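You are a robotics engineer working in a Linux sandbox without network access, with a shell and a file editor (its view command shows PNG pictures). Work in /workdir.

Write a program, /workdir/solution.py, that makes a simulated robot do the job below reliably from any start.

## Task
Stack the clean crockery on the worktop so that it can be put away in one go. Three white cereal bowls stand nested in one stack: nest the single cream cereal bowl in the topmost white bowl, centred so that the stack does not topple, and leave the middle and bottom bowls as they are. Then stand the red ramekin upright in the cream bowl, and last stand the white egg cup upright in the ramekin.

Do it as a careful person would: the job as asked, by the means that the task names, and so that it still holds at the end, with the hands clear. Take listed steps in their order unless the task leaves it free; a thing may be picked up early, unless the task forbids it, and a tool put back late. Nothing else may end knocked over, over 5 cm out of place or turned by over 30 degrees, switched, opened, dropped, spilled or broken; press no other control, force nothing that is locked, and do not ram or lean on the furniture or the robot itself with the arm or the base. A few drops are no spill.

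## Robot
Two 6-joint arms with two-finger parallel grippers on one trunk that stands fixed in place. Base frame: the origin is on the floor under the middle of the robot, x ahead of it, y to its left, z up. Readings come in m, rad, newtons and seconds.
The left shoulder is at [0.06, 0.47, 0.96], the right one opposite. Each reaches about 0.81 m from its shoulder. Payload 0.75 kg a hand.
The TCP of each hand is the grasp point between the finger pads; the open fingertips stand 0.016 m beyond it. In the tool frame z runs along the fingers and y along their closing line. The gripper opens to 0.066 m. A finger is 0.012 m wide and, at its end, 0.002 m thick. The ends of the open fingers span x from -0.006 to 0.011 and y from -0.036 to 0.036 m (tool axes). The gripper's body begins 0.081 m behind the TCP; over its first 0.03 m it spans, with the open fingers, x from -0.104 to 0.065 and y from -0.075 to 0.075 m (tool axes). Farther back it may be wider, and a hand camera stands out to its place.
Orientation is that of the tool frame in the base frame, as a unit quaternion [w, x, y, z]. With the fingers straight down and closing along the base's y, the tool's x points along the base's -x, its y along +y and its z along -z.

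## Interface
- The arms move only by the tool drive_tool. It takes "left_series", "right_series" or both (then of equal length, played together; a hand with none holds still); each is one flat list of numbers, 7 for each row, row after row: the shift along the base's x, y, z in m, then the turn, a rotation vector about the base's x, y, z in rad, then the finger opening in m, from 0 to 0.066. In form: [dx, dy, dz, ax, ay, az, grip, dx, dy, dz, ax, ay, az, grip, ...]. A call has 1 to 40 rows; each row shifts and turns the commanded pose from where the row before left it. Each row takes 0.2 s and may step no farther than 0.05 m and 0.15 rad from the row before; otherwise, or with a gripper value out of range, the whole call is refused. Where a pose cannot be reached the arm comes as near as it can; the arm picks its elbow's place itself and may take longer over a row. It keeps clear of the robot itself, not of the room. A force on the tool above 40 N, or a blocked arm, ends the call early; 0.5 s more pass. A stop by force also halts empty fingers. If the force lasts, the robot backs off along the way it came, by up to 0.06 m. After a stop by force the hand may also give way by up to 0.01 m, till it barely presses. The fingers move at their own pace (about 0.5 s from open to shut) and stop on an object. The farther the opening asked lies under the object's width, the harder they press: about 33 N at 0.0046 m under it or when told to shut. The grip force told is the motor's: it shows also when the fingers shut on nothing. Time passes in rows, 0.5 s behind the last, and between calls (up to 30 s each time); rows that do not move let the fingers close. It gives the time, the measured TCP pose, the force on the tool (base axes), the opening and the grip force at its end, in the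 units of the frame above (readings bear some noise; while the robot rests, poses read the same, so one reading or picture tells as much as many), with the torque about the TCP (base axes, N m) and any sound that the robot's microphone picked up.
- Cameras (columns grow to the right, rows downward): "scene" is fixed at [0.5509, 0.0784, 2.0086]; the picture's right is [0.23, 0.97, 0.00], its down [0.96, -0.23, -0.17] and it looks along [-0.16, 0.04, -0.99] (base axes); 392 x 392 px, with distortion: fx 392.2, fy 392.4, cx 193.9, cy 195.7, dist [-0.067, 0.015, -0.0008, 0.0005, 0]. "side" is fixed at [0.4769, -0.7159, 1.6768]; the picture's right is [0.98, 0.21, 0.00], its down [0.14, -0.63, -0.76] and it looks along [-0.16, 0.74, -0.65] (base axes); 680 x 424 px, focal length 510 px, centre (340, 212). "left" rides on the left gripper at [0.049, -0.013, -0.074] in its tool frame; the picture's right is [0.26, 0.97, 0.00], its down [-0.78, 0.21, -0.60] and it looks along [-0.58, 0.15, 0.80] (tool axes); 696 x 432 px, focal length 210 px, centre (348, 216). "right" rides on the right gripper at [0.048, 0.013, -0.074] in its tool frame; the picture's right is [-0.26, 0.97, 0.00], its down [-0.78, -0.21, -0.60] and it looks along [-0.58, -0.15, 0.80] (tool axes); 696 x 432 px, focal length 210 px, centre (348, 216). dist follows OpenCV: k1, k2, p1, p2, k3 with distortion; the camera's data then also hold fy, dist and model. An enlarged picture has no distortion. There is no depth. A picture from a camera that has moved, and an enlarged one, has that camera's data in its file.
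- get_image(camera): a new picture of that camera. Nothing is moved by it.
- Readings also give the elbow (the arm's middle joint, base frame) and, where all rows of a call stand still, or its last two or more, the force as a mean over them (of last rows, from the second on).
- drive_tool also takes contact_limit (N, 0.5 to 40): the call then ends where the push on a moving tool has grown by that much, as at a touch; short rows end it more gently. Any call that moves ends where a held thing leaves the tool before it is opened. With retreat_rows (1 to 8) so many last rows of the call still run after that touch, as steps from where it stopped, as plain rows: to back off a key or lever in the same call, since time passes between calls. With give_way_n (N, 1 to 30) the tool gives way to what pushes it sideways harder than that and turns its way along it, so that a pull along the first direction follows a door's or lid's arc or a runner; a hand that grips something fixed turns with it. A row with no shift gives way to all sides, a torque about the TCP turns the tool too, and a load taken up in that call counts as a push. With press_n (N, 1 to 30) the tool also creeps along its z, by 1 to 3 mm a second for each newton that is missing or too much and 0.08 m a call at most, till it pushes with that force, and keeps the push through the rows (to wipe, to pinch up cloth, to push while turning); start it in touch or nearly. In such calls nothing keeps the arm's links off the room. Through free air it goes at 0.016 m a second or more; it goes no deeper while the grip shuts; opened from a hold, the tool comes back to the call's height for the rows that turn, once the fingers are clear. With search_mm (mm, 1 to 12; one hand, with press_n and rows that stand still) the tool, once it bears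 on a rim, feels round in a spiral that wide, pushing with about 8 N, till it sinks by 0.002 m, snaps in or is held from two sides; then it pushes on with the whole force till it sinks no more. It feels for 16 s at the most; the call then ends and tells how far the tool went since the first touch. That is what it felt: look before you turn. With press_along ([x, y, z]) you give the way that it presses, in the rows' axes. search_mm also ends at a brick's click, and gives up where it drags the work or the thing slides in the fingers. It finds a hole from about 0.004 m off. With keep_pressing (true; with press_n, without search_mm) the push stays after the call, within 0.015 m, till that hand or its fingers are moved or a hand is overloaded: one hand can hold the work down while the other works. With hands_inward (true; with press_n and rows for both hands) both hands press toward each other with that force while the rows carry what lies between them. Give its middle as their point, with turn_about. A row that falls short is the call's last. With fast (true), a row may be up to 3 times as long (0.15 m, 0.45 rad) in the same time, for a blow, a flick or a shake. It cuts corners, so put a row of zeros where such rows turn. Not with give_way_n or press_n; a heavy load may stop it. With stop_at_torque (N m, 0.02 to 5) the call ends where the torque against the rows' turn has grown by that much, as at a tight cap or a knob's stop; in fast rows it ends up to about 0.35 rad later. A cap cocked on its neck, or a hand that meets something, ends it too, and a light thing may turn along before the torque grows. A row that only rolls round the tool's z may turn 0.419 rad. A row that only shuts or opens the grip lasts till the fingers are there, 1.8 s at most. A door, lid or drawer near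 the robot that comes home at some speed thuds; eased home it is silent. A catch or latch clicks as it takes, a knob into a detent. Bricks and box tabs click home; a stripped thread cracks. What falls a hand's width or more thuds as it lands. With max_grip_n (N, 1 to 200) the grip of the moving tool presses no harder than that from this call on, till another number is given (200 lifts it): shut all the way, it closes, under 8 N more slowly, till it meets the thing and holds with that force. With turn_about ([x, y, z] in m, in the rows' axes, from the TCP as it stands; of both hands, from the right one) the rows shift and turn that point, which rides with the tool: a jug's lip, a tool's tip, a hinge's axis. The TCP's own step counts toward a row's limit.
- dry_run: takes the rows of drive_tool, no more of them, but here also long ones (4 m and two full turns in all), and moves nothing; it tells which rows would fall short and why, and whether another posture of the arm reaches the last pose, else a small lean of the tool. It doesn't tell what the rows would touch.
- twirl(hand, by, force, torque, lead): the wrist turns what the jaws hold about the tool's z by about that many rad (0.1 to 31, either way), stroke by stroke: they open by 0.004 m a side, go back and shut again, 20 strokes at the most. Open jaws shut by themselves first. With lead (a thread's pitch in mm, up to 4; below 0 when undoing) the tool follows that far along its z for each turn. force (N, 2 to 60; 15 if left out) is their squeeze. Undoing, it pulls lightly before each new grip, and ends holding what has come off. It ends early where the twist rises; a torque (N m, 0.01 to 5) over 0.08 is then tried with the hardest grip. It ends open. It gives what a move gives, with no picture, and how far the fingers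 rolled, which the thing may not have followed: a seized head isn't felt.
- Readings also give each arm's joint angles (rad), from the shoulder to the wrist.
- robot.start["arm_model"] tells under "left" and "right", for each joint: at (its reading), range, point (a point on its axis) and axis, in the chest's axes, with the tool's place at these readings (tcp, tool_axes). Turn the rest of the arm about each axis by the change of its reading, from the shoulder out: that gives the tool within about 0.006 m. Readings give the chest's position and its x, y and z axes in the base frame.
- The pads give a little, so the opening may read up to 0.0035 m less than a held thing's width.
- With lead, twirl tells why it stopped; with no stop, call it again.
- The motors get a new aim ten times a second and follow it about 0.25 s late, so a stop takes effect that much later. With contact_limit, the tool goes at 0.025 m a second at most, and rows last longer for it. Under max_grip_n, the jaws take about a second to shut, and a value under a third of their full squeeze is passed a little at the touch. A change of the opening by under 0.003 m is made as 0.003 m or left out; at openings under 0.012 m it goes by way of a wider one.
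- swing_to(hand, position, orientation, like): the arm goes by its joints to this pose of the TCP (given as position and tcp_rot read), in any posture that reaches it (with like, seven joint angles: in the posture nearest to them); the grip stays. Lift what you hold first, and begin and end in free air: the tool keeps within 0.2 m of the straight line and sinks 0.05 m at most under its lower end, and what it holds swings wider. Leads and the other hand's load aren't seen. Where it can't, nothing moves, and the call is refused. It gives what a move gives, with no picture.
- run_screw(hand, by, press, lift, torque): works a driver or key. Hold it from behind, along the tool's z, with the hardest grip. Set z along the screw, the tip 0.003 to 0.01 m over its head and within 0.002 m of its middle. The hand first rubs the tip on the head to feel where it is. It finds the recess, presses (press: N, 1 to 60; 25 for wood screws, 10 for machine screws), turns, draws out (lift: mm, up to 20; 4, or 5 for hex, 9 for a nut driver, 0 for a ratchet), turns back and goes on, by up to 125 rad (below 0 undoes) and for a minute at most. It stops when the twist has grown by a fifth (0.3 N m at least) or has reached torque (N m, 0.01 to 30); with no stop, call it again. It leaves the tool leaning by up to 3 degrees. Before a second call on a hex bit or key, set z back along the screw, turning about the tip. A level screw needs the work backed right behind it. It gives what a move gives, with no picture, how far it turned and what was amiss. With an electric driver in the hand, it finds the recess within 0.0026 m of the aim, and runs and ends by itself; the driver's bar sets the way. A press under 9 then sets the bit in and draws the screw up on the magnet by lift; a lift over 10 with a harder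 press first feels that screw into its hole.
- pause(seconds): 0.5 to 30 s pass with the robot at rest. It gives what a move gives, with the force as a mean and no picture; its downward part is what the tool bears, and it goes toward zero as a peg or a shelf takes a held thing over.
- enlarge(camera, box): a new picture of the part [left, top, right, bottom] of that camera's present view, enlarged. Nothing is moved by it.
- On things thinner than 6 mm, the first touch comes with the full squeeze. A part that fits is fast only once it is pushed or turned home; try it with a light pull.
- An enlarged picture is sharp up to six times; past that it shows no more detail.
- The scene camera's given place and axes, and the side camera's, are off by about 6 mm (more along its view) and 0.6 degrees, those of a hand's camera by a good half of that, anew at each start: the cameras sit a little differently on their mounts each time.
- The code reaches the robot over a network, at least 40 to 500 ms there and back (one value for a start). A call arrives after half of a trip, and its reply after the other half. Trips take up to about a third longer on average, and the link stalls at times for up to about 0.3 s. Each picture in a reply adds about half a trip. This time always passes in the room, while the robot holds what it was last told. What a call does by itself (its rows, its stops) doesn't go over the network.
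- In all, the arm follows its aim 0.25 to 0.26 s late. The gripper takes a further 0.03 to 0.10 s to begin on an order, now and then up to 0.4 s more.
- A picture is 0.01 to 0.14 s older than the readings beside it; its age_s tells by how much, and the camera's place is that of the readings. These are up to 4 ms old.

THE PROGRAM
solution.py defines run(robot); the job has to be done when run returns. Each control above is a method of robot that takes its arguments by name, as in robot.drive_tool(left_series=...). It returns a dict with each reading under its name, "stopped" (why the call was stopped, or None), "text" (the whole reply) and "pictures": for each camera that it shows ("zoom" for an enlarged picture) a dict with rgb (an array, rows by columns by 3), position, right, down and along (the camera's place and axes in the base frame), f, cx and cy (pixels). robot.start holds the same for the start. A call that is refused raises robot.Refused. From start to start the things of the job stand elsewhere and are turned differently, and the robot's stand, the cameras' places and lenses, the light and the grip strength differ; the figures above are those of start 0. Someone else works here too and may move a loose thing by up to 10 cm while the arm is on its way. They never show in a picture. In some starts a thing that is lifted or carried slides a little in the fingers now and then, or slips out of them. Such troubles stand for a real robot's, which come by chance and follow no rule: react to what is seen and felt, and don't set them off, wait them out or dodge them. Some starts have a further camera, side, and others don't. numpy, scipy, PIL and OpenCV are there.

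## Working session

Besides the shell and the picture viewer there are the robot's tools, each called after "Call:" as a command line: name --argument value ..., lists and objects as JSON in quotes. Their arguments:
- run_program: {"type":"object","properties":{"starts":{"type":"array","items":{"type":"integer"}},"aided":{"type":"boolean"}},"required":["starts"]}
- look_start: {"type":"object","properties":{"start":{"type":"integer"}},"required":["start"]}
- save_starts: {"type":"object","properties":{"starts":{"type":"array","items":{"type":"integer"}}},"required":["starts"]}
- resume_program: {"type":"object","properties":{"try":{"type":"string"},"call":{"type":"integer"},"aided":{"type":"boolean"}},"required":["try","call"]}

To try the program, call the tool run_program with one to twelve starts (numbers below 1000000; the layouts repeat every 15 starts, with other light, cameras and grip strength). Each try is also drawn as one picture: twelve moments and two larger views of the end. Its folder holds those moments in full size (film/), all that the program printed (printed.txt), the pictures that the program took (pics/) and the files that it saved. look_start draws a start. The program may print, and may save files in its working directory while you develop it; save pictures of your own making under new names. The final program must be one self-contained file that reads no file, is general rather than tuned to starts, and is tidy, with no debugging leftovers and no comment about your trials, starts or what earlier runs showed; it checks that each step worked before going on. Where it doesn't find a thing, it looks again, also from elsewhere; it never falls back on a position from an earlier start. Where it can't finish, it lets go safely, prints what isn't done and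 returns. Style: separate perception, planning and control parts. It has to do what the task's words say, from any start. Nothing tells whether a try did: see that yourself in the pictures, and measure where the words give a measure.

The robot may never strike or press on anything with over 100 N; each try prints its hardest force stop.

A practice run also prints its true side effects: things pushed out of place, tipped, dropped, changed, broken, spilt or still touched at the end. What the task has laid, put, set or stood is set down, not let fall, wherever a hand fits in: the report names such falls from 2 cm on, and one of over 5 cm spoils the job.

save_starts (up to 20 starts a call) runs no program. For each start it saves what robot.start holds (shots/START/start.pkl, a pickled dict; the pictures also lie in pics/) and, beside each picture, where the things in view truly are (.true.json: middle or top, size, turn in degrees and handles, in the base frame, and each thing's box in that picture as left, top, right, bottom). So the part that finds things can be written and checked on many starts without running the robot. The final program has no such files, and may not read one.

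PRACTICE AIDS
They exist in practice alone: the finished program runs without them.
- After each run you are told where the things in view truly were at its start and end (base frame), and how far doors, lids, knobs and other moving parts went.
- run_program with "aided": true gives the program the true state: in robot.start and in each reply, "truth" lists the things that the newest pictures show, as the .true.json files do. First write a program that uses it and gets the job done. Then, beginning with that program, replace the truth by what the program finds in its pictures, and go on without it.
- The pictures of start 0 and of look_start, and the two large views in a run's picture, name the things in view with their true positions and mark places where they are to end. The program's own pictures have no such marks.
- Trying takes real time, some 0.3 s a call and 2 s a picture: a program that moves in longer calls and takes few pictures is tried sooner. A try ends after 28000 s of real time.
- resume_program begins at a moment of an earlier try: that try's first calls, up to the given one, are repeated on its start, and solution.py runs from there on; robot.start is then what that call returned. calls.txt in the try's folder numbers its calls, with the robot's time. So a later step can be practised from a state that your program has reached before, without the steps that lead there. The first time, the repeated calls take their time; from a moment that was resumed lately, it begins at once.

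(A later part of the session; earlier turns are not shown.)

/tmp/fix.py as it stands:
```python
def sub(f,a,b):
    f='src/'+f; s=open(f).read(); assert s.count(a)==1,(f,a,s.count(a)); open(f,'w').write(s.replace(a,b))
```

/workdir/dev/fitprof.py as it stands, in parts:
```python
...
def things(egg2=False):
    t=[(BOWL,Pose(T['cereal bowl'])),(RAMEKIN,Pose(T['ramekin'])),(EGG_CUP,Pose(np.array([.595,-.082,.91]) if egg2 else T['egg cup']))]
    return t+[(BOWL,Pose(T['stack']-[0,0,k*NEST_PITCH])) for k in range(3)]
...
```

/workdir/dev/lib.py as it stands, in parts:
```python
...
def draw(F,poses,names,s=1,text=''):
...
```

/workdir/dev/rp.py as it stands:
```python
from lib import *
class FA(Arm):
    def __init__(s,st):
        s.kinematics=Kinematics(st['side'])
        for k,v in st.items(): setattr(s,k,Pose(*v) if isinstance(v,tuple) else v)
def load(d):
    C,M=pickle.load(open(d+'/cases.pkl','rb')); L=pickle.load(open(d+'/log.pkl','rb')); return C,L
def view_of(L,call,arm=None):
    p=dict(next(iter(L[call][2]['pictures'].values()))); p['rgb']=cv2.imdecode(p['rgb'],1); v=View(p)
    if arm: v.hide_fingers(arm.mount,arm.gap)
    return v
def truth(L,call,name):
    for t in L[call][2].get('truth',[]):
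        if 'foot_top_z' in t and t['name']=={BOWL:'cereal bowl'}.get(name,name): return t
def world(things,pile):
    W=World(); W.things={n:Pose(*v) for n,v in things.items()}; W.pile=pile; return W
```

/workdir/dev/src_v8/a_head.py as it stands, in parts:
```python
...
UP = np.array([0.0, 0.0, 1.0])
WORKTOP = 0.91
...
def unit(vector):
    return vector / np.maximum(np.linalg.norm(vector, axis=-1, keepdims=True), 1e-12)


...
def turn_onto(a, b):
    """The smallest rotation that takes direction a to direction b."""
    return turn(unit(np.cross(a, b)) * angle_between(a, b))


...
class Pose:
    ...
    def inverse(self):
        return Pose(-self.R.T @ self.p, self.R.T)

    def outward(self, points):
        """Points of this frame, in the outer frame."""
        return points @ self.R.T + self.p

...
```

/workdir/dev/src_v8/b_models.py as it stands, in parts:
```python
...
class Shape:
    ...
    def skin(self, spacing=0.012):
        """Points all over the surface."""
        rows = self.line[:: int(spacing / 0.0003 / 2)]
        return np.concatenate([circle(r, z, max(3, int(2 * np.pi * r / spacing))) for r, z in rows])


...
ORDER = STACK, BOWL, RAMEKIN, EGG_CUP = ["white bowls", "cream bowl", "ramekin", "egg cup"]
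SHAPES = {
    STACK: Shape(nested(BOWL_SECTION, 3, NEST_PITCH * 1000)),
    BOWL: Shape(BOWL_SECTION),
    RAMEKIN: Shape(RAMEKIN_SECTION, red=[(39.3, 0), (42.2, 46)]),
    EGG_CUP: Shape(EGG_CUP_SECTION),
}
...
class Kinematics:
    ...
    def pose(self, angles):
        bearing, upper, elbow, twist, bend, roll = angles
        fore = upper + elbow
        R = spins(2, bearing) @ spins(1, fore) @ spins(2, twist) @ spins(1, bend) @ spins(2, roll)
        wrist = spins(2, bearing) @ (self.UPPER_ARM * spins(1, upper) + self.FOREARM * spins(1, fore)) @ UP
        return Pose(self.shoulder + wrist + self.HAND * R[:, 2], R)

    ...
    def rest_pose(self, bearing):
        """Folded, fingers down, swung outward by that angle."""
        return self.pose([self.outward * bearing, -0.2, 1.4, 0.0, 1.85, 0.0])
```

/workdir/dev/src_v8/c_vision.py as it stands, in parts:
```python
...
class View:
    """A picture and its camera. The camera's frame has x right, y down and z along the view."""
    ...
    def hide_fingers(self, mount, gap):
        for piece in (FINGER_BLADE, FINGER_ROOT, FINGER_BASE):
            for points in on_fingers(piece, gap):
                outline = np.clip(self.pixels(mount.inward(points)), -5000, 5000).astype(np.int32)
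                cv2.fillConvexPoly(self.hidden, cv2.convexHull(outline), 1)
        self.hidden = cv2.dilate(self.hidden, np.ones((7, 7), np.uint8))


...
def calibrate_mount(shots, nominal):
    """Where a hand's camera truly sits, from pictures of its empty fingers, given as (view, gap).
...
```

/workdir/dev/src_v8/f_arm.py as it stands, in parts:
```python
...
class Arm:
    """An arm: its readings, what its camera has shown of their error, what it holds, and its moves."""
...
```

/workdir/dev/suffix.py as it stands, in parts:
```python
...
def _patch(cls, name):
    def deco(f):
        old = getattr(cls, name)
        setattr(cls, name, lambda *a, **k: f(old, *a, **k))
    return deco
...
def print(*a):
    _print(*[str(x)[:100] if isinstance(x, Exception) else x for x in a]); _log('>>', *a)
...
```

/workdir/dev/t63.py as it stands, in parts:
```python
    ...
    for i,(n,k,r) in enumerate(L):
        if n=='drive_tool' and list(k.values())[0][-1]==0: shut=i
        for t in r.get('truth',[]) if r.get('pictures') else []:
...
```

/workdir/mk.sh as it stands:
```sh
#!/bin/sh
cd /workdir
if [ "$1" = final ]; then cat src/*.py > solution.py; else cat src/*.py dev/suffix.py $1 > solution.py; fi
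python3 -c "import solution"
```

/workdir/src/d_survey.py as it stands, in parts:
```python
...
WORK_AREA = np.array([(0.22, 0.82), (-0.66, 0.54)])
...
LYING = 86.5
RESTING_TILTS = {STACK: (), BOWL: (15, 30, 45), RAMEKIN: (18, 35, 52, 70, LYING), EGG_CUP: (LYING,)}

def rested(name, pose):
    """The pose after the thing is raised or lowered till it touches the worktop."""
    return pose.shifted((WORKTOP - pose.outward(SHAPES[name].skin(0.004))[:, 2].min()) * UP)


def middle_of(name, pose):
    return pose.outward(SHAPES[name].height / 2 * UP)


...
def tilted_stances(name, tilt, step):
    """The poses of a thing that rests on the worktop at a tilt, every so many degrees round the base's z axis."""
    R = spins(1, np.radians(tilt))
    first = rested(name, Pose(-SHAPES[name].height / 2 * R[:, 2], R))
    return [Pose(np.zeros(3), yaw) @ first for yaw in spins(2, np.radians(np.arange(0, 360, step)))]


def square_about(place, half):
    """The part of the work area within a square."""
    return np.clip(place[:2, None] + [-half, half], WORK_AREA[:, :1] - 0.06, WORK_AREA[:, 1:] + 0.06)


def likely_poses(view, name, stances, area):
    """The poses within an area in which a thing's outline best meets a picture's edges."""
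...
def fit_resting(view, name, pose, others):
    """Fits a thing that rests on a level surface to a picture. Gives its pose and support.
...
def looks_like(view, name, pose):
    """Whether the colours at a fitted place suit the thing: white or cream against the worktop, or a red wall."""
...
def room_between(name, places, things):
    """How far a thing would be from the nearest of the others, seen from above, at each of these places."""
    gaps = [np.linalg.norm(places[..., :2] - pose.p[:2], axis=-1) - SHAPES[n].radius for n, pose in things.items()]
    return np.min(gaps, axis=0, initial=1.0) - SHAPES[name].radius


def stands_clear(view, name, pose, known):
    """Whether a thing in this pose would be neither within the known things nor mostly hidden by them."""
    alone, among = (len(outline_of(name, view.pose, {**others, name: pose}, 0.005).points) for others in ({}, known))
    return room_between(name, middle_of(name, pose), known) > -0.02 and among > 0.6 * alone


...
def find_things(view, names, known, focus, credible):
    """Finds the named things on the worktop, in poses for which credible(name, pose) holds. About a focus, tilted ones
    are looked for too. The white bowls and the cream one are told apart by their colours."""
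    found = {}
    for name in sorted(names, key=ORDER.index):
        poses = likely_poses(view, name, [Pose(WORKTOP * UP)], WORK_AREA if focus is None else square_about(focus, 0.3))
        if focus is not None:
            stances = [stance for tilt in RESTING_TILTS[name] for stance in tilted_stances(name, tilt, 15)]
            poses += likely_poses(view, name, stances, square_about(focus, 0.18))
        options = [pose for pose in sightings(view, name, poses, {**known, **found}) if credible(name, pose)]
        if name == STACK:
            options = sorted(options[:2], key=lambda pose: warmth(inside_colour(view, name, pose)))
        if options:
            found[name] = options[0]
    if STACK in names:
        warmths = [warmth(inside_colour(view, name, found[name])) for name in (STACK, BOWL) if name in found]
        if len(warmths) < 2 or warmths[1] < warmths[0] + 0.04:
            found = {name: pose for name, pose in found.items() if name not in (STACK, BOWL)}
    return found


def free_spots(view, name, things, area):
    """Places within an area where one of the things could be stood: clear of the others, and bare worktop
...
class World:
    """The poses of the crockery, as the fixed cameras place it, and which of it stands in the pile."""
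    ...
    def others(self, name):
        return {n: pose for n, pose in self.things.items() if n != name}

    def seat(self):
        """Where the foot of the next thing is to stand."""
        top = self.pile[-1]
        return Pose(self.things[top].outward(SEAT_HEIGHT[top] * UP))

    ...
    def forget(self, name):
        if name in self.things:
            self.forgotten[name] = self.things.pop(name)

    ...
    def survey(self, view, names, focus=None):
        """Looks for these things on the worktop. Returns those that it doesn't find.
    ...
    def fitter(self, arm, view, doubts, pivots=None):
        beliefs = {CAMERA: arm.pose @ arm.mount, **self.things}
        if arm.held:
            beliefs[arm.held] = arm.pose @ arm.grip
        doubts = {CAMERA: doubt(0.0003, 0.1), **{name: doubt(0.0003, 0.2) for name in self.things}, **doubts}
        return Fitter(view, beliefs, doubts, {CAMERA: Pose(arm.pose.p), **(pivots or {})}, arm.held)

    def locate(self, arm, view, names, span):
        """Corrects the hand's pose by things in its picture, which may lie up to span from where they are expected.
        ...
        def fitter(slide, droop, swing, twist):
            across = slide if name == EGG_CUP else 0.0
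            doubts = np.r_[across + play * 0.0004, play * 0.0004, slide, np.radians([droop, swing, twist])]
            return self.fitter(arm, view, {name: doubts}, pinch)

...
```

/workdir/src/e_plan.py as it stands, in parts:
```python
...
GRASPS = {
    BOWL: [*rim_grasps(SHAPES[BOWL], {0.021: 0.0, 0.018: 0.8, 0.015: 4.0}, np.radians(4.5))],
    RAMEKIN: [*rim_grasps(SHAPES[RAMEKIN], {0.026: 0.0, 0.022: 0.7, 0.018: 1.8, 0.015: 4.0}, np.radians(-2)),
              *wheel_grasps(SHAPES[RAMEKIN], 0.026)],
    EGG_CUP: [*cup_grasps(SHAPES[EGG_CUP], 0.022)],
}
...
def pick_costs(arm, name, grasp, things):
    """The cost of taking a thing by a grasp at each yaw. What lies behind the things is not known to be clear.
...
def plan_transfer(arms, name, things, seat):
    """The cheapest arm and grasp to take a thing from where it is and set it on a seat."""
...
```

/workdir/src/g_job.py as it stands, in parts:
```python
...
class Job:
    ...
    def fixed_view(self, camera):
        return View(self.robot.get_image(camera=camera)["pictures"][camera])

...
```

View /workdir/runs/030_start1330/film.png

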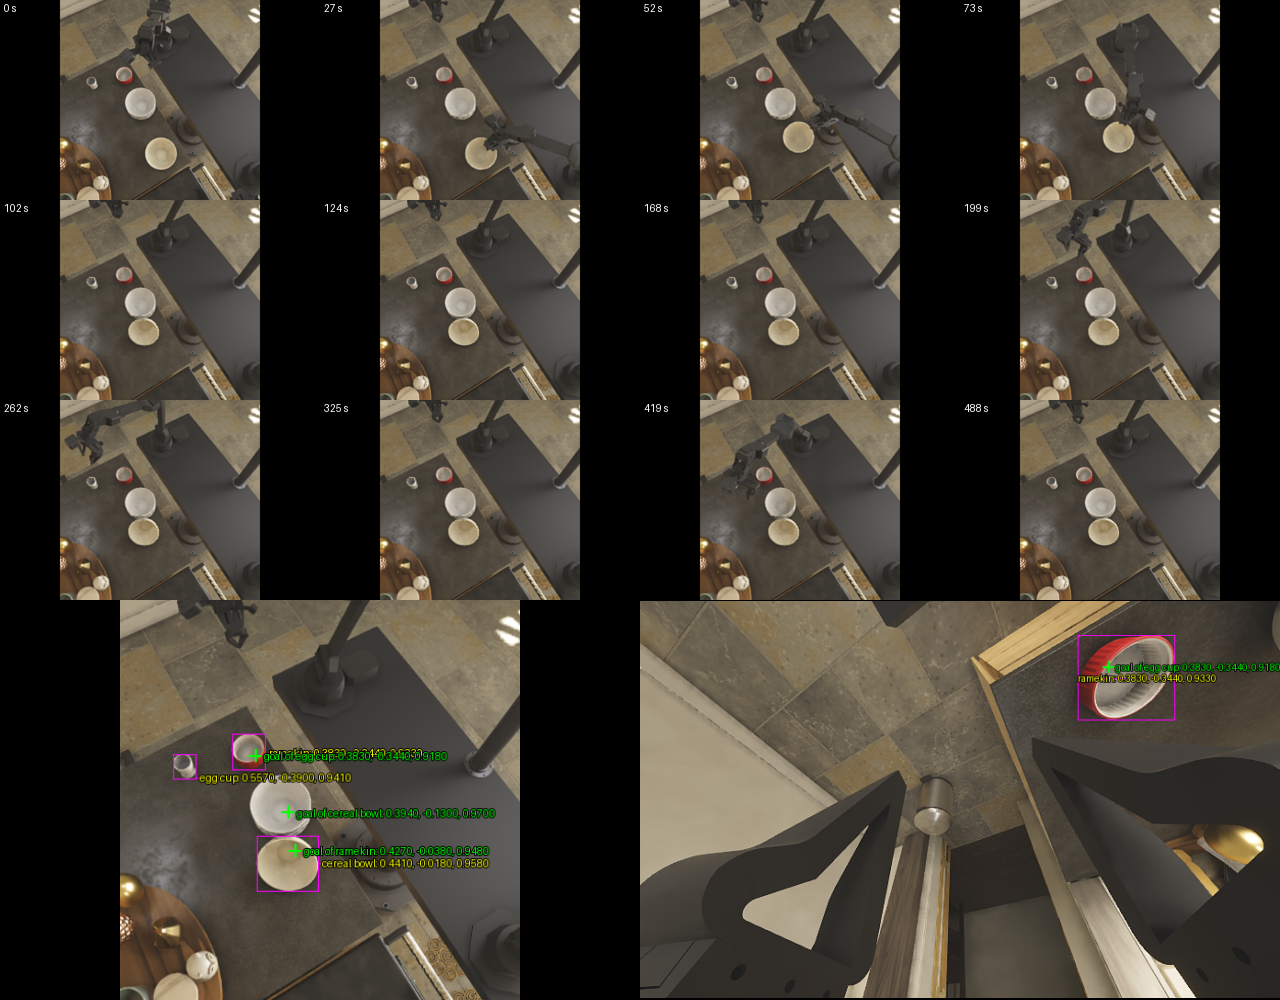

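```bash
cd /workdir; ls runs/030_start1330/pics | grep png | tr '\n' ' '; echo; cat runs/030_start1330/calls.txt | sed 's/drive_tool/d/; s/get_image/I/; s/ s / /' | tr '\n' ';' | cut -c1-1200; cat src/b_models.py
```

```text
000_left.png 000_right.png 000_scene.png 000_side.png 004_scene.png 007_left.png 010_left.png 018_left.png 020_left.png 022_left.png 025_left.png 027_left.png 032_left.png 036_scene.png 040_right.png 044_right.png 047_right.png 050_right.png 053_right.png 055_right.png 062_scene.png 066_right.png 069_scene.png 073_scene.png 074_side.png 078_left.png 082_right.png 085_scene.png 088_scene.png 089_side.png 095_right.png 098_right.png 102_left.png 104_left.png 107_left.png 111_right.png 113_right.png 116_right.png 118_right.png 122_scene.png 125_scene.png 126_side.png 129_left.png 133_right.png 138_left.png 140_left.png 143_left.png 146_right.png 149_right.png 151_right.png 154_right.png 157_scene.png 160_scene.png 161_side.png 164_left.png 168_right.png 
1 3.0 d;2 6.5 d;3 6.7 I;4 20.6 d;5 20.7 I;6 22.8 d;7 24.0 d;8 24.2 I;9 27.0 d;10 28.3 d;11 29.6 d;12 30.8 d;13 32.1 d;14 32.2 I;15 33.9 d;16 34.0 I;17 36.9 d;18 37.1 I;19 42.2 d;20 42.4 I;21 44.9 d;22 45.0 I;23 47.3 d;24 49.6 d;25 52.2 d;26 52.4 I;27 58.1 d;28 58.2 I;29 67.1 d;30 69.2 d;31 69.3 I;32 71.7 d;33 72.9 d;34 73.1 I;35 75.9 d;36 77.4 d;37 77.5 I;38 79.2 d;39 79.4 I;40 85.0 d;41 85.1 I;42 88.6 d;43 88.8 I;44 91.8 d;45 93.3 d;46 95.9 d;47 102.2 d;48 102.4 I;49 115.1 d;50 116.9 d;51 117.1 I;52 123.4 d;53 123.5 I;54 128.3 d;55 130.8 d;56 131.0 I;57 131.7 I;58 134.8 d;59 139.3 d;60 139.4 I;61 149.4 d;62 152.3 d;63 152.4 I;64 167.7 d;65 167.8 I;66 171.9 d;67 174.4 d;68 174.6 I;69 175.2 I;70 178.3 d;71 183.4 d;72 185.7 d;73 187.6 d;74 187.7 I;75 199.3 d;76 199.5 I;77 208.3 d;78 212.2 d;79 212.3 I;80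 221.3 d;81 221.4 I;82 230.1 d;83 230.3 I;84 239.5 d;85 243.0 d;86 243.1 I;87 252.2 d;88 252.4 I;89 261.6 d;90 261.8 I;91 271.3 d;92 271.4 I;93 289.5 d;94 290.9 d;95 291.1 I;96 295.5 d;97 298.0 d;98 298.2 I;99 298.9 I;100 301.9 d;101 310.3 d;102 310.5 I;103 325.4 d;104 328.4 d;105 328.5 I;106 340.1 d;107 344.1 d;108 345.9 d;109 346.1 I;110 358.1 d;111 358.2 I;112 370.2 d;113 370.4 I;1
# ---------------------------------------------------------------- models

class Shape:
    """A body of revolution. Its section (radius, height in mm) runs from the middle of the foot
    up the outside, over the rim and down the inside. The origin is the middle of the foot.
    red gives the two places in the section between which it is red: from the white underside to the white inside."""
    CELL = 0.0005
    MARGIN = 0.02

    def __init__(self, section, red=()):
        corners = np.array(section, float) / 1000
        along = np.r_[0, np.cumsum(np.linalg.norm(np.diff(corners, axis=0), axis=1))]
        steps = np.arange(0, along[-1], 0.0003)
        self.line = ndimage.gaussian_filter1d(PchipInterpolator(along, corners)(steps), 1.5, axis=0, mode="nearest")
        tangent = unit(np.gradient(self.line, axis=0))
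        self.normal = np.c_[tangent[:, 1], -tangent[:, 0]]
        self.radius, self.height = self.line.max(0)
        self.red = [(r / 1000, z / 1000) for r, z in red]
        size = np.ceil((self.line.max(0) + [self.MARGIN, 2 * self.MARGIN]) / self.CELL).astype(int)
        solid = np.zeros((size[1], size[0]), np.uint8)
        outline = np.r_[[[0, self.line[0, 1]]], self.line, [[0, self.line[-1, 1]]]] + [0, self.MARGIN]
        cv2.fillPoly(solid, [np.round(outline / self.CELL * 16).astype(np.int32)], 1, shift=4)
        inside, outside = ndimage.distance_transform_edt(solid), ndimage.distance_transform_edt(1 - solid)
        self.field = np.where(solid > 0, 1 - inside, outside) * self.CELL

    def distance(self, points):
        """Signed distance from the surface, for points in the shape's frame."""
        r = np.hypot(points[..., 0], points[..., 1]) / self.CELL
        z = (points[..., 2] + self.MARGIN) / self.CELL
        ri, zi = np.minimum(r, self.field.shape[1] - 1), np.clip(z, 0, self.field.shape[0] - 1)
        return self.field[(zi + 0.5).astype(int), (ri + 0.5).astype(int)] + np.hypot(r - ri, z - zi) * self.CELL

    def contour(self, eye, spacing):
        """Points where lines of sight from the eye graze the surface, and the normals there."""
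        reach, bearing = max(np.hypot(eye[0], eye[1]), 1e-6), np.arctan2(eye[1], eye[0])
        (r, z), (nr, nz) = self.line.T, self.normal.T
        level = nr * r + nz * (z - eye[2])
        angles = np.arange(0.25, np.pi * self.radius / spacing * 2) * spacing / self.radius / 2
        facing = level[:, None] - (nr * reach)[:, None] * np.cos(angles)
        row, column = np.nonzero(facing[:-1] * facing[1:] < 0)
        share = facing[row, column] / (facing[row, column] - facing[row + 1, column])
        steep = np.nonzero(np.abs(level) < np.abs(nr) * reach)[0]
        index = np.r_[row + share, steep]
        angle = np.r_[angles[column], np.arccos(level[steep] / (nr[steep] * reach))]
        index, angle = np.r_[index, index], bearing + np.r_[angle, -angle]
        r, z, nr, nz = (np.interp(index, np.arange(len(v)), v) for v in (r, z, nr, nz))
        points = np.c_[r * np.cos(angle), r * np.sin(angle), z]
        normals = np.c_[nr * np.cos(angle), nr * np.sin(angle), nz]
        cells = np.round(np.c_[points / spacing, normals * 0.9]).astype(int)
        keep = np.unique(cells, axis=0, return_index=True)[1]
        return points[keep], normals[keep]

    def skin(self, spacing=0.012):
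        """Points all over the surface."""
        rows = self.line[:: int(spacing / 0.0003 / 2)]
        return np.concatenate([circle(r, z, max(3, int(2 * np.pi * r / spacing))) for r, z in rows])


def circle(radius, height, count):
    angle = np.arange(count) * 2 * np.pi / count
    return np.c_[radius * np.cos(angle), radius * np.sin(angle), np.full(count, height)]


def nested(section, count, pitch):
    """The section of so many bowls in a stack, as one body."""
    rim = int(np.argmax([z for _, z in section]))
    outside, inside = section[:rim], section[rim:]
    seam = section[rim][1] - 13
    whole = []
    for level in range(count):
        part = [c for c in outside if level == 0 or c[1] >= seam - pitch]
        part += [c for c in inside if level == count - 1 or c[1] >= seam]
        whole += [(r, z + level * pitch) for r, z in part]
    return whole


NEST_PITCH = 0.0245
BOWL_SECTION = [(0, 0), (30, 0), (32, 1), (33.5, 5), (42.8, 11), (50.8, 17.6), (58.2, 25.6), (64.7, 35.2), (69.4, 45),
                (72.5, 55), (74.5, 65), (74, 67.4), (72.9, 68), (71.9, 67.2), (71.6, 64.8), (69.4, 55.8), (66.2, 46.4),
                (61.8, 37), (55.8, 27.7), (48.8, 20), (41.5, 14.2), (32, 9.3), (29, 8), (0, 8)]
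RAMEKIN_SECTION = [(0, 0), (39.3, 0), (42.4, 1.5), (42.9, 8), (43.2, 22), (43.5, 36), (44.3, 39), (44.7, 43),
                   (43.6, 45.3), (42, 46), (40.4, 45.3), (39.6, 43), (39.3, 36), (38, 10), (36, 7.5), (0, 7.5)]
EGG_CUP_SECTION = [(0, 0), (20, 0), (21.1, 1.5), (20.2, 3.5), (14.3, 8.3), (10.5, 14.4), (10.2, 18.8), (12.3, 24.8),
                   (17.7, 30.3), (21.9, 36), (23.4, 45), (24.6, 59), (24.3, 61.5), (22.9, 62), (21.7, 61.2), (21.3, 59),
                   (20.5, 45), (18.1, 37), (12, 31), (0, 28)]
ORDER = STACK, BOWL, RAMEKIN, EGG_CUP = ["white bowls", "cream bowl", "ramekin", "egg cup"]
SHAPES = {
    STACK: Shape(nested(BOWL_SECTION, 3, NEST_PITCH * 1000)),
    BOWL: Shape(BOWL_SECTION),
    RAMEKIN: Shape(RAMEKIN_SECTION, red=[(39.3, 0), (42.2, 46)]),
    EGG_CUP: Shape(EGG_CUP_SECTION),
}

# One finger in mm: tool x, outward from the gap, tool z. Its edges, and the convex pieces that it is made of.
FINGER_BACK = [(8.9, -0.1, 15.5), (18.7, 6.0, -37.2), (20.7, 5.8, -40.6), (26.5, 6.7, -46.4), (27.9, 7.2, -50.2),
               (27.3, 7.9, -53.2)]
FINGER_EDGES = [
    [(-24.6, 6.3, -51.3), (-0.8, -0.3, 14.9)] + FINGER_BACK,
    [(8.7, 2.3, 15.5), (19.4, 24.1, -36.7)],
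    [(17.5, 7.0, -51.0), (10.7, 6.2, -43.8), (2.7, 1.7, -2.1), (-16.8, 7.0, -56.4), (18.1, 6.0, -56.6)],
]
FINGER_BLADE = [(-0.8, 0, 15.5), (8.9, 0, 15.5), (-0.8, 2.3, 15.5), (8.9, 2.3, 15.5),
                (-19.5, 5, -37), (19, 6, -37), (-19.5, 24, -37), (19.4, 24, -37)]
FINGER_ROOT = [(x, y, z) for y in (6, 26.5)
               for x, z in ((19, -37), (26.5, -45.5), (28.5, -51), (26, -57), (-25, -54), (-19.5, -37))]
FINGER_BASE = list(itertools.product((-19, 19.5), (7, 26.5), (-55, -81)))


def on_fingers(points_mm, gap):
    """Points of one finger, placed on both fingers, in the tool's frame."""
    points = np.array(points_mm, float) / 1000 + [0, gap / 2, 0]
    return [points, points * [1, -1, 1]]


def box_skin(low, high, spacing):
    """Points on the faces of a box given in mm."""
    axes = [np.linspace(a, b, int(abs(b - a) / spacing) + 2) for a, b in zip(low, high)]
    grid = np.stack(np.meshgrid(*axes), -1).reshape(-1, 3)
    return grid[np.any((grid == low) | (grid == high), axis=1)]


def finger_skin():
    """Points on one finger, in mm."""
    tip, root = np.array(FINGER_BLADE[:4], float), np.array(FINGER_BLADE[4:], float)
    weights = np.array([np.kron(face, [1 - share, share]) for share in np.linspace(0, 1, 5) for face in np.eye(2)])
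    blade = [weights @ (tip + share * (root - tip)) for share in np.linspace(0, 1, 16)]
    return np.concatenate(blade + [box_skin((-25, 6, -81), (28.5, 26.5, -45), 12)])


FINGER_SKIN = finger_skin()
FINGER_TIP = np.array([0.004, 0.0, 0.0155])
BODY_SKIN = np.concatenate([box_skin((-104, -75, -125), (65, 75, -81), 20), box_skin((40, -24, -81), (66, 24, -68), 12),
                            box_skin((-50, -55, -250), (50, 55, -140), 30)]) / 1000


def hand_skin(gap):
    return np.concatenate(on_fingers(FINGER_SKIN, gap) + [BODY_SKIN])


def spins(axis, angles):
    """Rotation matrices about a coordinate axis."""
    skew = np.cross(np.eye(3), np.eye(3)[axis])
    return np.eye(3) + np.multiply.outer(np.sin(angles), skew) + np.multiply.outer(1 - np.cos(angles), skew @ skew)


class Kinematics:
    """An arm with its elbow up. Its angles: bearing, upper arm from the vertical, elbow, and three of the wrist."""
    UPPER_ARM, FOREARM, HAND = 0.306, 0.300, 0.200
    REACH, EASY_REACH, FOLD = 0.588, 0.54, 0.2
    LOW = np.array([-2.0, -1.2, 0.0, -2.6, 0.25, -2.9])
    HIGH = np.array([2.0, 1.35, 2.7, 2.6, 2.12, 2.9])

    def __init__(self, side):
        self.outward = 1 if side == "left" else -1
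        self.shoulder = SHOULDER * [1, self.outward, 1]

    def wrist(self, p, R):
        return p - self.HAND * R[..., 2] - self.shoulder

    def angles(self, p, R):
        wrist = self.wrist(p, R)
        span = np.clip(np.linalg.norm(wrist, axis=-1), 0.05, self.UPPER_ARM + self.FOREARM)
        bearing = np.arctan2(wrist[..., 1], wrist[..., 0])
        slope = np.arctan2(np.hypot(wrist[..., 0], wrist[..., 1]), wrist[..., 2])
        upper, fore = (slope + sign * np.arccos(np.minimum((a * a + span * span - b * b) / (2 * a * span), 1))
                       for sign, a, b in ((-1, self.UPPER_ARM, self.FOREARM), (1, self.FOREARM, self.UPPER_ARM)))
        rest = np.swapaxes(spins(2, bearing) @ spins(1, fore), -1, -2) @ R
        return np.stack([bearing, upper, fore - upper, np.arctan2(rest[..., 1, 2], rest[..., 0, 2]),
                         np.arccos(np.clip(rest[..., 2, 2], -1, 1)), np.arctan2(rest[..., 2, 1], -rest[..., 2, 0])], -1)

    def angles_at(self, pose):
        return self.angles(pose.p, pose.R)

    def pose(self, angles):
        bearing, upper, elbow, twist, bend, roll = angles
        fore = upper + elbow
        R = spins(2, bearing) @ spins(1, fore) @ spins(2, twist) @ spins(1, bend) @ spins(2, roll)
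        wrist = spins(2, bearing) @ (self.UPPER_ARM * spins(1, upper) + self.FOREARM * spins(1, fore)) @ UP
        return Pose(self.shoulder + wrist + self.HAND * R[:, 2], R)

    def strain(self, p, R):
        """0 for an easy pose, rising toward the arm's limits, infinite beyond them."""
        span, angles = np.linalg.norm(self.wrist(p, R), axis=-1), self.angles(p, R)
        room = np.minimum(angles - self.LOW, self.HIGH - angles).min(-1)
        strain = (2 * (np.maximum(span - self.EASY_REACH, 0) / (self.REACH - self.EASY_REACH)) ** 2
                  + 2 * np.maximum(1 - room / 0.25, 0) ** 2 + 0.3 * angles[..., 3] ** 2 + 0.03 * angles[..., 5] ** 2)
        return np.where((span <= self.REACH + 1e-6) & (span > self.FOLD) & (room > 0), strain, np.inf)

    def lean_needed(self, p, R):
        """The turn about the TCP that brings the wrist within reach."""
        ray = p - self.shoulder
        length = np.linalg.norm(ray, axis=-1)
        widest = np.arccos(np.clip((length ** 2 + self.HAND ** 2 - self.REACH ** 2) / (2 * length * self.HAND), -1, 1))
        present = np.arccos(np.clip(np.sum(unit(ray) * R[..., 2], axis=-1), -1, 1))
        return unit(np.cross(R[..., 2], ray)) * np.maximum(present - widest, 0)[..., None]

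    def within_reach(self, pose, lever=np.zeros(3)):
        """The pose, leaning about a point of the tool as far as the arm needs to reach it."""
        for _ in range(8):
            pose = nudged(pose, np.r_[0, 0, 0, 0.6 * self.lean_needed(pose.p, pose.R)], pose.outward(lever))
        return pose

    def rest_pose(self, bearing):
        """Folded, fingers down, swung outward by that angle."""
        return self.pose([self.outward * bearing, -0.2, 1.4, 0.0, 1.85, 0.0])
```

```bash
cd /workdir; cat > dev/t64.py <<'E'
from rp import *
d='/workdir/runs/030_start1330/pics/'
def pic(n):
    j=json.load(open(d+n+'.json')); j['rgb']=cv2.imread(d+n+'.png')[:,:,::-1]; return j
class Rb:
    start={'pictures':{s:pic('000_'+s) for s in ('left','right')}}
    for s,y in (('left',0.4703),('right',-0.4704)):
        start[s+'_position']=[0.3005,y,1.1583]; start[s+'_tcp_rot']=[-0.003,0,1,0]; start[s+'_finger_gap']=0.066
def mkarms():
    arms=[]
    for s in ('left','right'):
        v=View(Rb.start['pictures'][s]); 
        m=np.array([0.049,-0.013,-0.074]) if s=='left' else np.array([0.048,0.013,-0.074])
        sg=1 if s=='left' else -1
        Rm=Rotation.from_matrix(np.column_stack([[0.26*sg,0.97,0],[-0.78,0.21*sg,-0.6],[-0.58,0.15*sg,0.8]])).as_matrix()
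        rd=v.pose@Pose(m,Rm).inverse(); q=Rotation.from_matrix(rd.R).as_quat()
        Rb.start[s+'_position']=rd.p; Rb.start[s+'_tcp_rot']=[q[3],*q[:3]]
        a=Arm(Rb,s); a.mount,_=calibrate_mount([(v,0.066)],a.given_mount); a.read=a.kinematics.rest_pose(0.3); arms.append(a)
    return arms
if __name__=='__main__':
    arms=mkarms()
    W=World(); print(W.survey(View(pic('004_scene')),ORDER),{n:p.p*1e3 for n,p in W.things.items()})
    ov=View(pic('069_scene'))
    ims=[]
    for n in ('078_left','082_right'):
        W.forget(BOWL); a=arms[0 if 'left' in n else 1]; v=View(pic(n)); a.read=v.pose@a.given_mount.inverse(); v.hide_fingers(a.mount,0.066); ok=W.locate(a,v,[STACK],0.04); v.pose=a.pose@a.mount
        m=W.survey(v,[BOWL],np.array([0.44,-0.02,0.91])); print(n,ok,a.offset*1e3,m)
        if not m:
            b=W.things[BOWL]; print(middle_of(BOWL,b)*1e3,np.degrees(b.tilt),b.axis*100)
        F=W.fitter(a,v,{}); ims.append(draw(F,F.beliefs,[n for n in (STACK,BOWL) if n in W.things],1,n))
    cv2.imwrite('/workdir/pics/v.png',np.hstack(ims))
    ax=unit(np.array([0.011,0.016,0.018])); T=dict(W.things); T[STACK]=Pose(np.array([0.394,-0.13,0.91]))
    T[BOWL]=rested(BOWL,Pose(np.array([0.441,-0.018,0.958])-0.034*ax,turn_onto(UP,ax)))
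    spots=free_spots(ov,BOWL,T,W.area); print(len(spots),[s.p[:2]*1e3 for s in spots[:5]])
    for a in arms:
        a.read=a.kinematics.rest_pose(0.3)
        c=np.array([pick_costs(a,BOWL,g,T)+g.cost for g in GRASPS[BOWL]]); print(a.side,np.isfinite(c).sum(),c.min())
    W.things=T
    print(plan_transfer(arms,BOWL,T,W.seat()).cost,[round(plan_transfer(arms,BOWL,T,s).cost,1) for s in spots],[round(plan_transfer(arms,BOWL,{**T,BOWL:s},W.seat()).cost,1) for s in spots])
E
python3 dev/t64.py
```

```text
[] {'white bowls': array([ 403.4, -140.6,  910. ]), 'cream bowl': array([441.1, 120.2, 910. ]), 'ramekin': array([ 393.2, -354.3,  910. ]), 'egg cup': array([ 568.8, -402.1,  910. ])}
078_left True [  3.5 -14.   -1.8] ['cream bowl']
082_right True [ 1.6 -8.9 -3.7] ['cream bowl']
10 [array([408.2,  47.9]), array([468.2,  32.9]), array([408.2, 107.9]), array([543.2,   2.9]), array([468.2,  92.9])]
left 797 0.40967473251314496
right 0 inf
4.724949662627124 [np.float64(0.6), np.float64(0.6), np.float64(0.6), np.float64(1.2), np.float64(0.6), np.float64(0.6), np.float64(3.8), np.float64(0.7), inf, inf] [np.float64(3.0), np.float64(4.8), np.float64(4.5), np.float64(4.9), np.float64(4.8), np.float64(4.8), np.float64(5.1), np.float64(4.8), np.float64(1.6), np.float64(1.4)]
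```

View /workdir/pics/v.png

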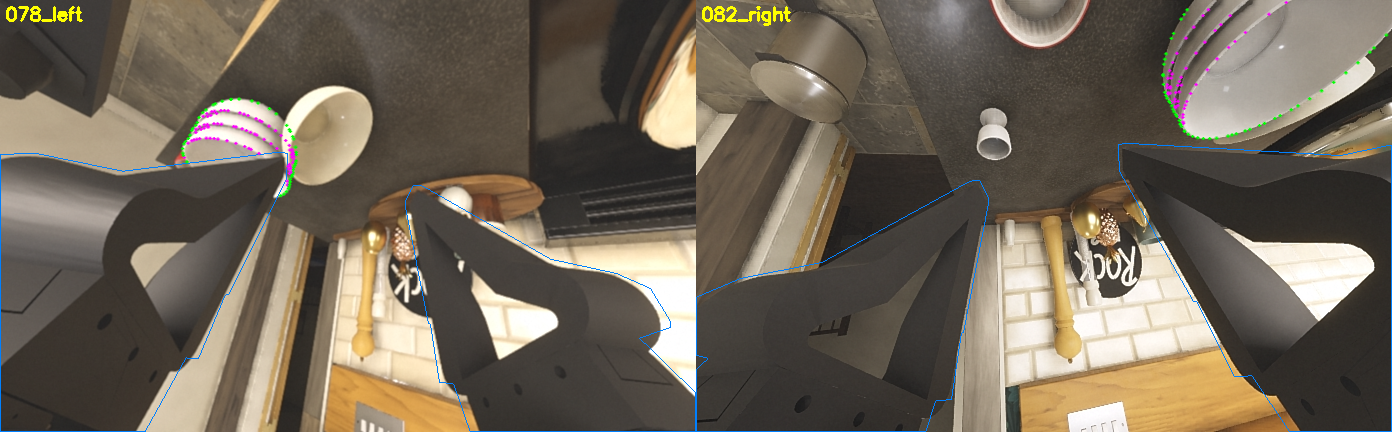

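```bash
cd /workdir; cat > dev/t65.py <<'E'
from t64 import *
arms=mkarms()
W=World(); W.survey(View(pic('004_scene')),ORDER)
ax=unit(np.array([0.011,0.016,0.018])); TB=rested(BOWL,Pose(np.array([0.441+.0094,-0.018-.0106,0.958])-0.034*ax,turn_onto(UP,ax)))
known=W.others(BOWL); ims=[]
LO=Job.LOOKOUTS
for n,f in [('078_left',(0.45,-0.02)),('082_right',LO[0]),('095_right',LO[0]),('098_right',LO[0]),('102_left',LO[1]),('104_left',LO[2]),('107_left',LO[3]),('111_right',LO[4]),('113_right',LO[5]),('116_right',LO[6]),('118_right',LO[7])]:
    W.forget(BOWL); a=arms[0 if 'left' in n else 1]; v=View(pic(n)); a.read=v.pose@a.given_mount.inverse(); v.hide_fingers(a.mount,0.066); ok=W.locate(a,v,[STACK],0.04); v.pose=a.pose@a.mount
    p,s=fit_resting(v,BOWL,TB,known)
    m=W.survey(v,[BOWL],np.r_[f,0.91]); b=W.things.get(BOWL)
    print(n,ok,'true: support %.2f'%s,'clear',stands_clear(v,BOWL,p,known),'looks',looks_like(v,BOWL,p),'| found',None if m else (middle_of(BOWL,b)*1e3,round(np.degrees(b.tilt)),b.axis*100,round(fit_resting(v,BOWL,b,known)[1],2)))
    if not m: F=W.fitter(a,v,{}); ims.append(draw(F,F.beliefs,[BOWL],1,n))
while len(ims)%2: ims.append(ims[0]*0)
cv2.imwrite('/workdir/pics/v.png',np.vstack([np.hstack(ims[i:i+2]) for i in range(0,len(ims),2)]))
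E
python3 dev/t65.py
```

```text
078_left True true: support 0.89 clear False looks True | found None
082_right True true: support 0.90 clear False looks True | found (array([ 802.9, -102.4,  943.9]), 0, array([  0.,   0., 100.]), 0.72)
095_right False true: support -0.10 clear False looks False | found None
098_right True true: support 0.90 clear False looks False | found None
102_left True true: support 0.90 clear False looks True | found None
104_left False true: support 0.89 clear False looks True | found None
107_left False true: support 0.88 clear True looks True | found None
111_right True true: support 0.90 clear False looks True | found None
113_right True true: support -0.10 clear False looks False | found None
116_right False true: support -0.10 clear False looks False | found None
118_right False true: support -0.06 clear False looks True | found (array([856.8, 188.6, 943.9]), 0, array([  0.,   0., 100.]), 0.78)
```

View /workdir/pics/v.png

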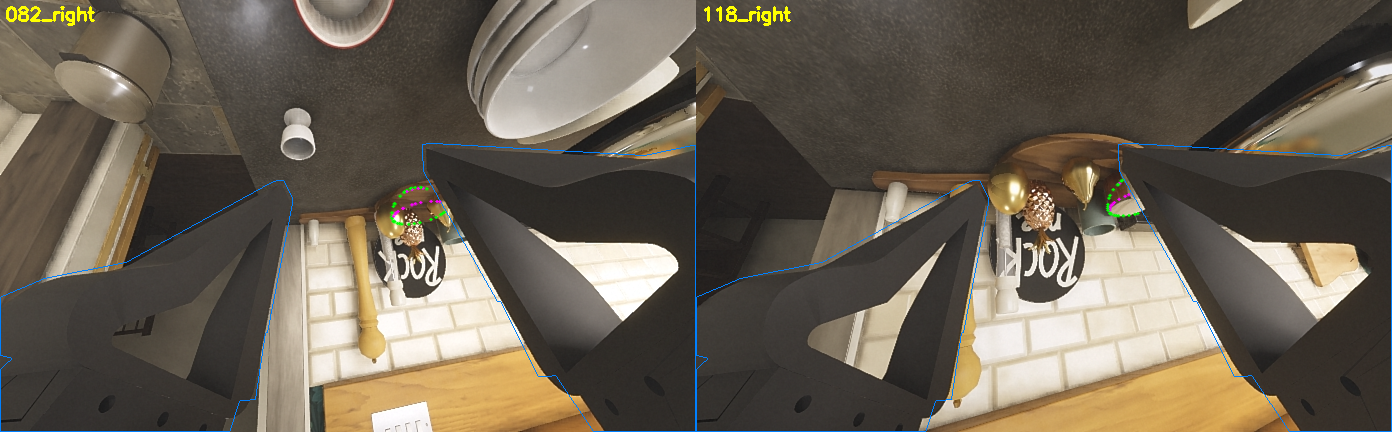

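```bash
cd /workdir; cp -r src dev/src_030; python3 - <<'E'
exec(open('/tmp/fix.py').read())
sub('d_survey.py','''    return room_between(name, middle_of(name, pose), known) > -0.02 and among > 0.6 * alone
''','''    gap = room_between(name, pose.outward(SHAPES[name].skin()), known).min() + SHAPES[name].radius
    return gap > -0.02 and among > 0.6 * alone
''')
sub('d_survey.py','''        poses = likely_poses(view, name, [Pose(WORKTOP * UP)], WORK_AREA if focus is None else square_about(focus, 0.3))
        if focus is not None:
            stances = [stance for tilt in RESTING_TILTS[name] for stance in tilted_stances(name, tilt, 15)]
            poses += likely_poses(view, name, stances, square_about(focus, 0.18))
''','''        poses = likely_poses(view, name, [Pose(WORKTOP * UP)], area)
        if focus is not None:
            stances = [stance for tilt in RESTING_TILTS[name] for stance in tilted_stances(name, tilt, 15)]
            poses += likely_poses(view, name, stances, area)
''')
sub('d_survey.py','''    found = {}
    for name in sorted(names''','''    found, area = {}, WORK_AREA if focus is None else square_about(focus, 0.18)
    for name in sorted(names''')
E
python3 dev/t65.py; cat dev/t50.py
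```

```text
078_left True true: support 0.89 clear True looks True | found (array([446.2, -26.4, 957.5]), 45, array([37.3, 60.1, 70.7]), 0.88)
082_right True true: support 0.90 clear False looks True | found None
095_right False true: support -0.10 clear True looks False | found None
098_right True true: support 0.90 clear False looks False | found None
102_left True true: support 0.90 clear True looks True | found (array([446.3, -26.8, 957.6]), 45, array([37.5, 60.3, 70.4]), 0.9)
104_left False true: support 0.89 clear True looks True | found None
107_left False true: support 0.88 clear True looks True | found None
111_right True true: support 0.90 clear False looks True | found None
113_right True true: support -0.10 clear False looks False | found None
116_right False true: support -0.10 clear False looks False | found None
118_right False true: support -0.06 clear True looks True | found None
from rp import *
d=sys.argv[1]; want=[int(x) for x in sys.argv[2:]]
C,L=load(d)
for c in C:
    if c[0]!='survey' or c[1] not in want: continue
    v=view_of(L,c[2]); v.pose=Pose(c[3][0],c[3][1]); v.hidden=c[3][2]
    W=world(c[4],c[5]); names,focus=c[6]
    name=[n for n in names if n!=STACK][0]
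    known={n:p for n,p in W.things.items() if n not in names}
    t=truth(L,c[2],name); print('P',c[1],names,focus,t and (np.array(t['centre'])*1e3,t['tilt']))
    if focus is None: focus=np.array([.49,-.015,.91])
    t0=time.process_time()
    poses = likely_poses(v, name, [Pose(WORKTOP * UP)], square_about(focus, 0.3))
    stances = [stance for tilt in RESTING_TILTS[name] for stance in tilted_stances(name, tilt, 15)]
    poses += likely_poses(v, name, stances, square_about(focus, 0.18))
    print('  cpu',time.process_time()-t0)
    for p in poses:
        if not stands_clear(v,name,p,known): continue
        q,s=fit_resting(v,name,p,known)
        o=outline_of(name,v.pose,{name:q},0.005); sh=v.shows(v.project(q.outward(o.points))).mean()
        if s>0.55: print('   ',middle_of(name,q)*1e3,round(np.degrees(q.tilt)),'sup %.2f shown %.2f'%(s,sh),stands_clear(v,name,q,known),looks_like(v,name,q),'room %.0f'%(1e3*room_between(name,middle_of(name,q),known)),'warm %.2f'%warmth(inside_colour(v,name,q)),'around %.2f'%warmth(np.median(surroundings(v,name,q),axis=0)),'ratio %.1f'%(inside_colour(v,name,q).mean()/np.median(surroundings(v,name,q),axis=0).mean()),'spread %.2f'%(np.std(colours_on(v,q,0.75*SHAPES[name].radius,SHAPES[name].height).mean(1))/inside_colour(v,name,q).mean()))
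```

```bash
cd /workdir; python3 - <<'E'
exec(open('/tmp/fix.py').read())
sub('d_survey.py','BOWL: (15, 30, 45), RAMEKIN','BOWL: (15, 30, 45, 60), RAMEKIN')
E
cat > dev/t66.py <<'E'
import sys,glob,pickle,os,numpy as np
from multiprocessing import Pool
def mod(d):
    g={'__name__':'m'}; import types; m=types.ModuleType('m'+str(len(d))); sys.modules[m.__name__]=m
    exec(''.join(open(f).read() for f in sorted(glob.glob(d+'/*.py'))),m.__dict__); return m
A,B=mod('/workdir/dev/src_030'),mod('/workdir/src')
import cv2
cv2.setNumThreads(1)
def one(d):
    out=[]
    try: C,_=pickle.load(open(d+'/cases.pkl','rb'))
    except Exception: return out
    C=[c for c in C if c[0]=='survey' and isinstance(c[6][1],np.ndarray)][:4]
    if not C: return out
    L=pickle.load(open(d+'/log.pkl','rb'))
    for c in C:
        names,focus=c[6]; name=[n for n in names if n!=A.STACK][0]; res=[]
        t=[t for t in L[c[2]][2].get('truth',[]) if 'foot_top_z' in t and t['name']=={A.BOWL:'cereal bowl'}.get(name,name)]
        for M in (A,B):
            p=dict(next(iter(L[c[2]][2]['pictures'].values()))); p['rgb']=cv2.imdecode(p['rgb'],1); v=M.View(p); v.pose=M.Pose(c[3][0],c[3][1]); v.hidden=c[3][2]
            W=M.World(); W.things={n:M.Pose(*x) for n,x in c[4].items()}; W.pile=c[5]
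            m=W.survey(v,names,focus)
            res.append('-' if name in m else '%s/%.0f'%((M.middle_of(name,W.things[name])*1e3).round()[:2].astype(int).tolist(),np.degrees(W.things[name].tilt)))
        out.append((d.split('/')[-1],c[1],name[:3],*res,t and ((np.array(t[0]['centre'])*1e3).round().astype(int).tolist(),t[0]['tilt'])))
    return out
if __name__=='__main__':
    R=sum(Pool(os.cpu_count()).map(one,sorted(glob.glob('/workdir/runs/0[12]*')),1),[])
    print(len(R),'cases; same',sum(r[3]==r[4] for r in R),'found',sum(r[4]!='-' for r in R))
    for r in R:
        if r[3]!=r[4]: print(*r)
E
nproc; timeout 570 python3 dev/t66.py
```

```text
2
12 cases; same 10 found 6
024_start126 13 cre - [440, -87]/67 ([435, -82, 957], 32)
024_start126 21 cre [428, -85]/30 [437, -89]/62 ([435, -82, 957], 32)
```

```bash
cd /workdir; ls dev/hook*; cat dev/hook4.py; cat > dev/hook6.py <<'E'


_run2 = run
class _Started:
    def __init__(s, robot):
        s.r = robot; s.start = dict(robot.start); s.Refused = robot.Refused
        s.start['pictures'] = {c: robot.get_image(camera=c)['pictures'][c] for c in ('scene', 'side', 'left', 'right')}
    def __getattr__(s, n): return getattr(s.r, n)
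@_patch(Job, '__init__')
def _(old, s, robot):
    old(s, robot); w = s.world
    w.things = {STACK: Pose(np.array([0.4034, -0.1406, 0.91])), EGG_CUP: Pose(np.array([0.5688, -0.4021, 0.91])), RAMEKIN: Pose(np.array([0.3932, -0.3543, 0.91]))}
    w.forgotten = {BOWL: Pose(np.array([0.44, -0.02, 1.0]))}
    w.places_seen = [p.p[:2] for p in w.things.values()] + [np.array([0.441, 0.12])]
def run(robot): _run2(_Started(robot))
E
./mk.sh dev/hook6.py
```

```text
dev/hook1.py
dev/hook2.py
dev/hook3.py
dev/hook4.py
dev/hook5.py


_run2 = run; _STOPS = {BOWL: 'lift', RAMEKIN: 'pile'}; _J = {}
class _Stopping:
    def __init__(s, robot): s.r = robot; s.start = robot.start; s.Refused = robot.Refused
    def __getattr__(s, n): return getattr(s.r, n)
    def drive_tool(s, **k):
        for arm in _J['job'].arms:
            rows = k.get(arm.side + '_series')
            if rows and arm.held in _STOPS:
                dz = np.reshape(rows, (-1, 7))[:, 2].sum()
                if (dz > 0.025 and _STOPS[arm.held] == 'lift') or (dz < -0.025 and arm.pose.p[2] > 1.08):
                    del _STOPS[arm.held]; k['contact_limit'] = 0.5
        return s.r.drive_tool(**k)
@_patch(Job, '__init__')
def _(old, s, robot): old(s, robot); _J['job'] = s
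def run(robot): _run2(_Stopping(robot))
```

Call:
resume_program --try "030_start1330" --call 47 --aided true

```text
start 1330: the program ran to its end; ended at 387 s after 142 calls; force stops 0; side effects: none; picture: runs/031_start1330/film.png
truly, at the start (base frame, m): cereal bowl middle [0.432, 0.129, 0.944], turned -49.0 degrees; cereal bowl top [0.394, -0.13, 0.967], turned -90.0 degrees; ramekin middle [0.383, -0.344, 0.933], turned 125.0 degrees; bowl top [0.432, 0.129, 0.918], turned -49.0 degrees; egg cup middle [0.557, -0.39, 0.941], turned -102.0 degrees; ramekin top [0.383, -0.344, 0.918], turned 125.0 degrees; cereal bowl middle [0.394, -0.13, 0.993], turned -90.0 degrees; cereal bowl middle [0.394, -0.13, 0.969], turned -90.0 degrees; cereal bowl middle [0.394, -0.13, 0.944], turned -90.0 degrees; right hotplate lid middle [0.617, 0.525, 0.904], turned to -0.0 degrees (shut 0.0, open 88.0)
truly, at the end (base frame, m): cereal bowl middle [0.397, -0.13, 1.018], turned -71.0 degrees; cereal bowl top [0.395, -0.128, 0.967], turned -91.0 degrees; ramekin middle [0.397, -0.13, 1.022], turned -166.0 degrees; bowl top [0.397, -0.13, 0.992], turned -71.0 degrees; egg cup middle [0.398, -0.13, 1.038], turned -57.0 degrees; ramekin top [0.397, -0.13, 1.007], turned -166.0 degrees; right hotplate lid middle [0.617, 0.525, 0.904], turned to -0.0 degrees (shut 0.0, open 88.0)
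truly, parts that move: right hotplate lid turns from 0 (shut) to 88 (open) degrees: -0 at the start, -0 to -0 on the way, -0 at the end; right unit top drawer slides from 0 (shut) to 420 (open) mm: 0 at the start, 0 to 0 on the way, 0 at the end; salt mill head turns from 0 (shut) to 360 (open) degrees: 0 at the start, 0 to 0 on the way, 0 at the end
Setback: the cream bowl is not where it was
t159 PICK cream bowl left cost 5.8 depth 18 skew -30
t231 PICK ramekin right cost 1.4 depth 22 skew -0
t246 slid [-0.1  0.1  6.8] [-0.3 -0.2 -0. ] depth 15.8
Setback: the ramekin has slid down the fingers
t287 PICK ramekin right cost 4.0 depth 22 skew -10
t345 PICK egg cup right cost 0.7 depth 22 skew 15
Done: all is stacked.
end t387 calls 139 pictures 61 cpu 69
```

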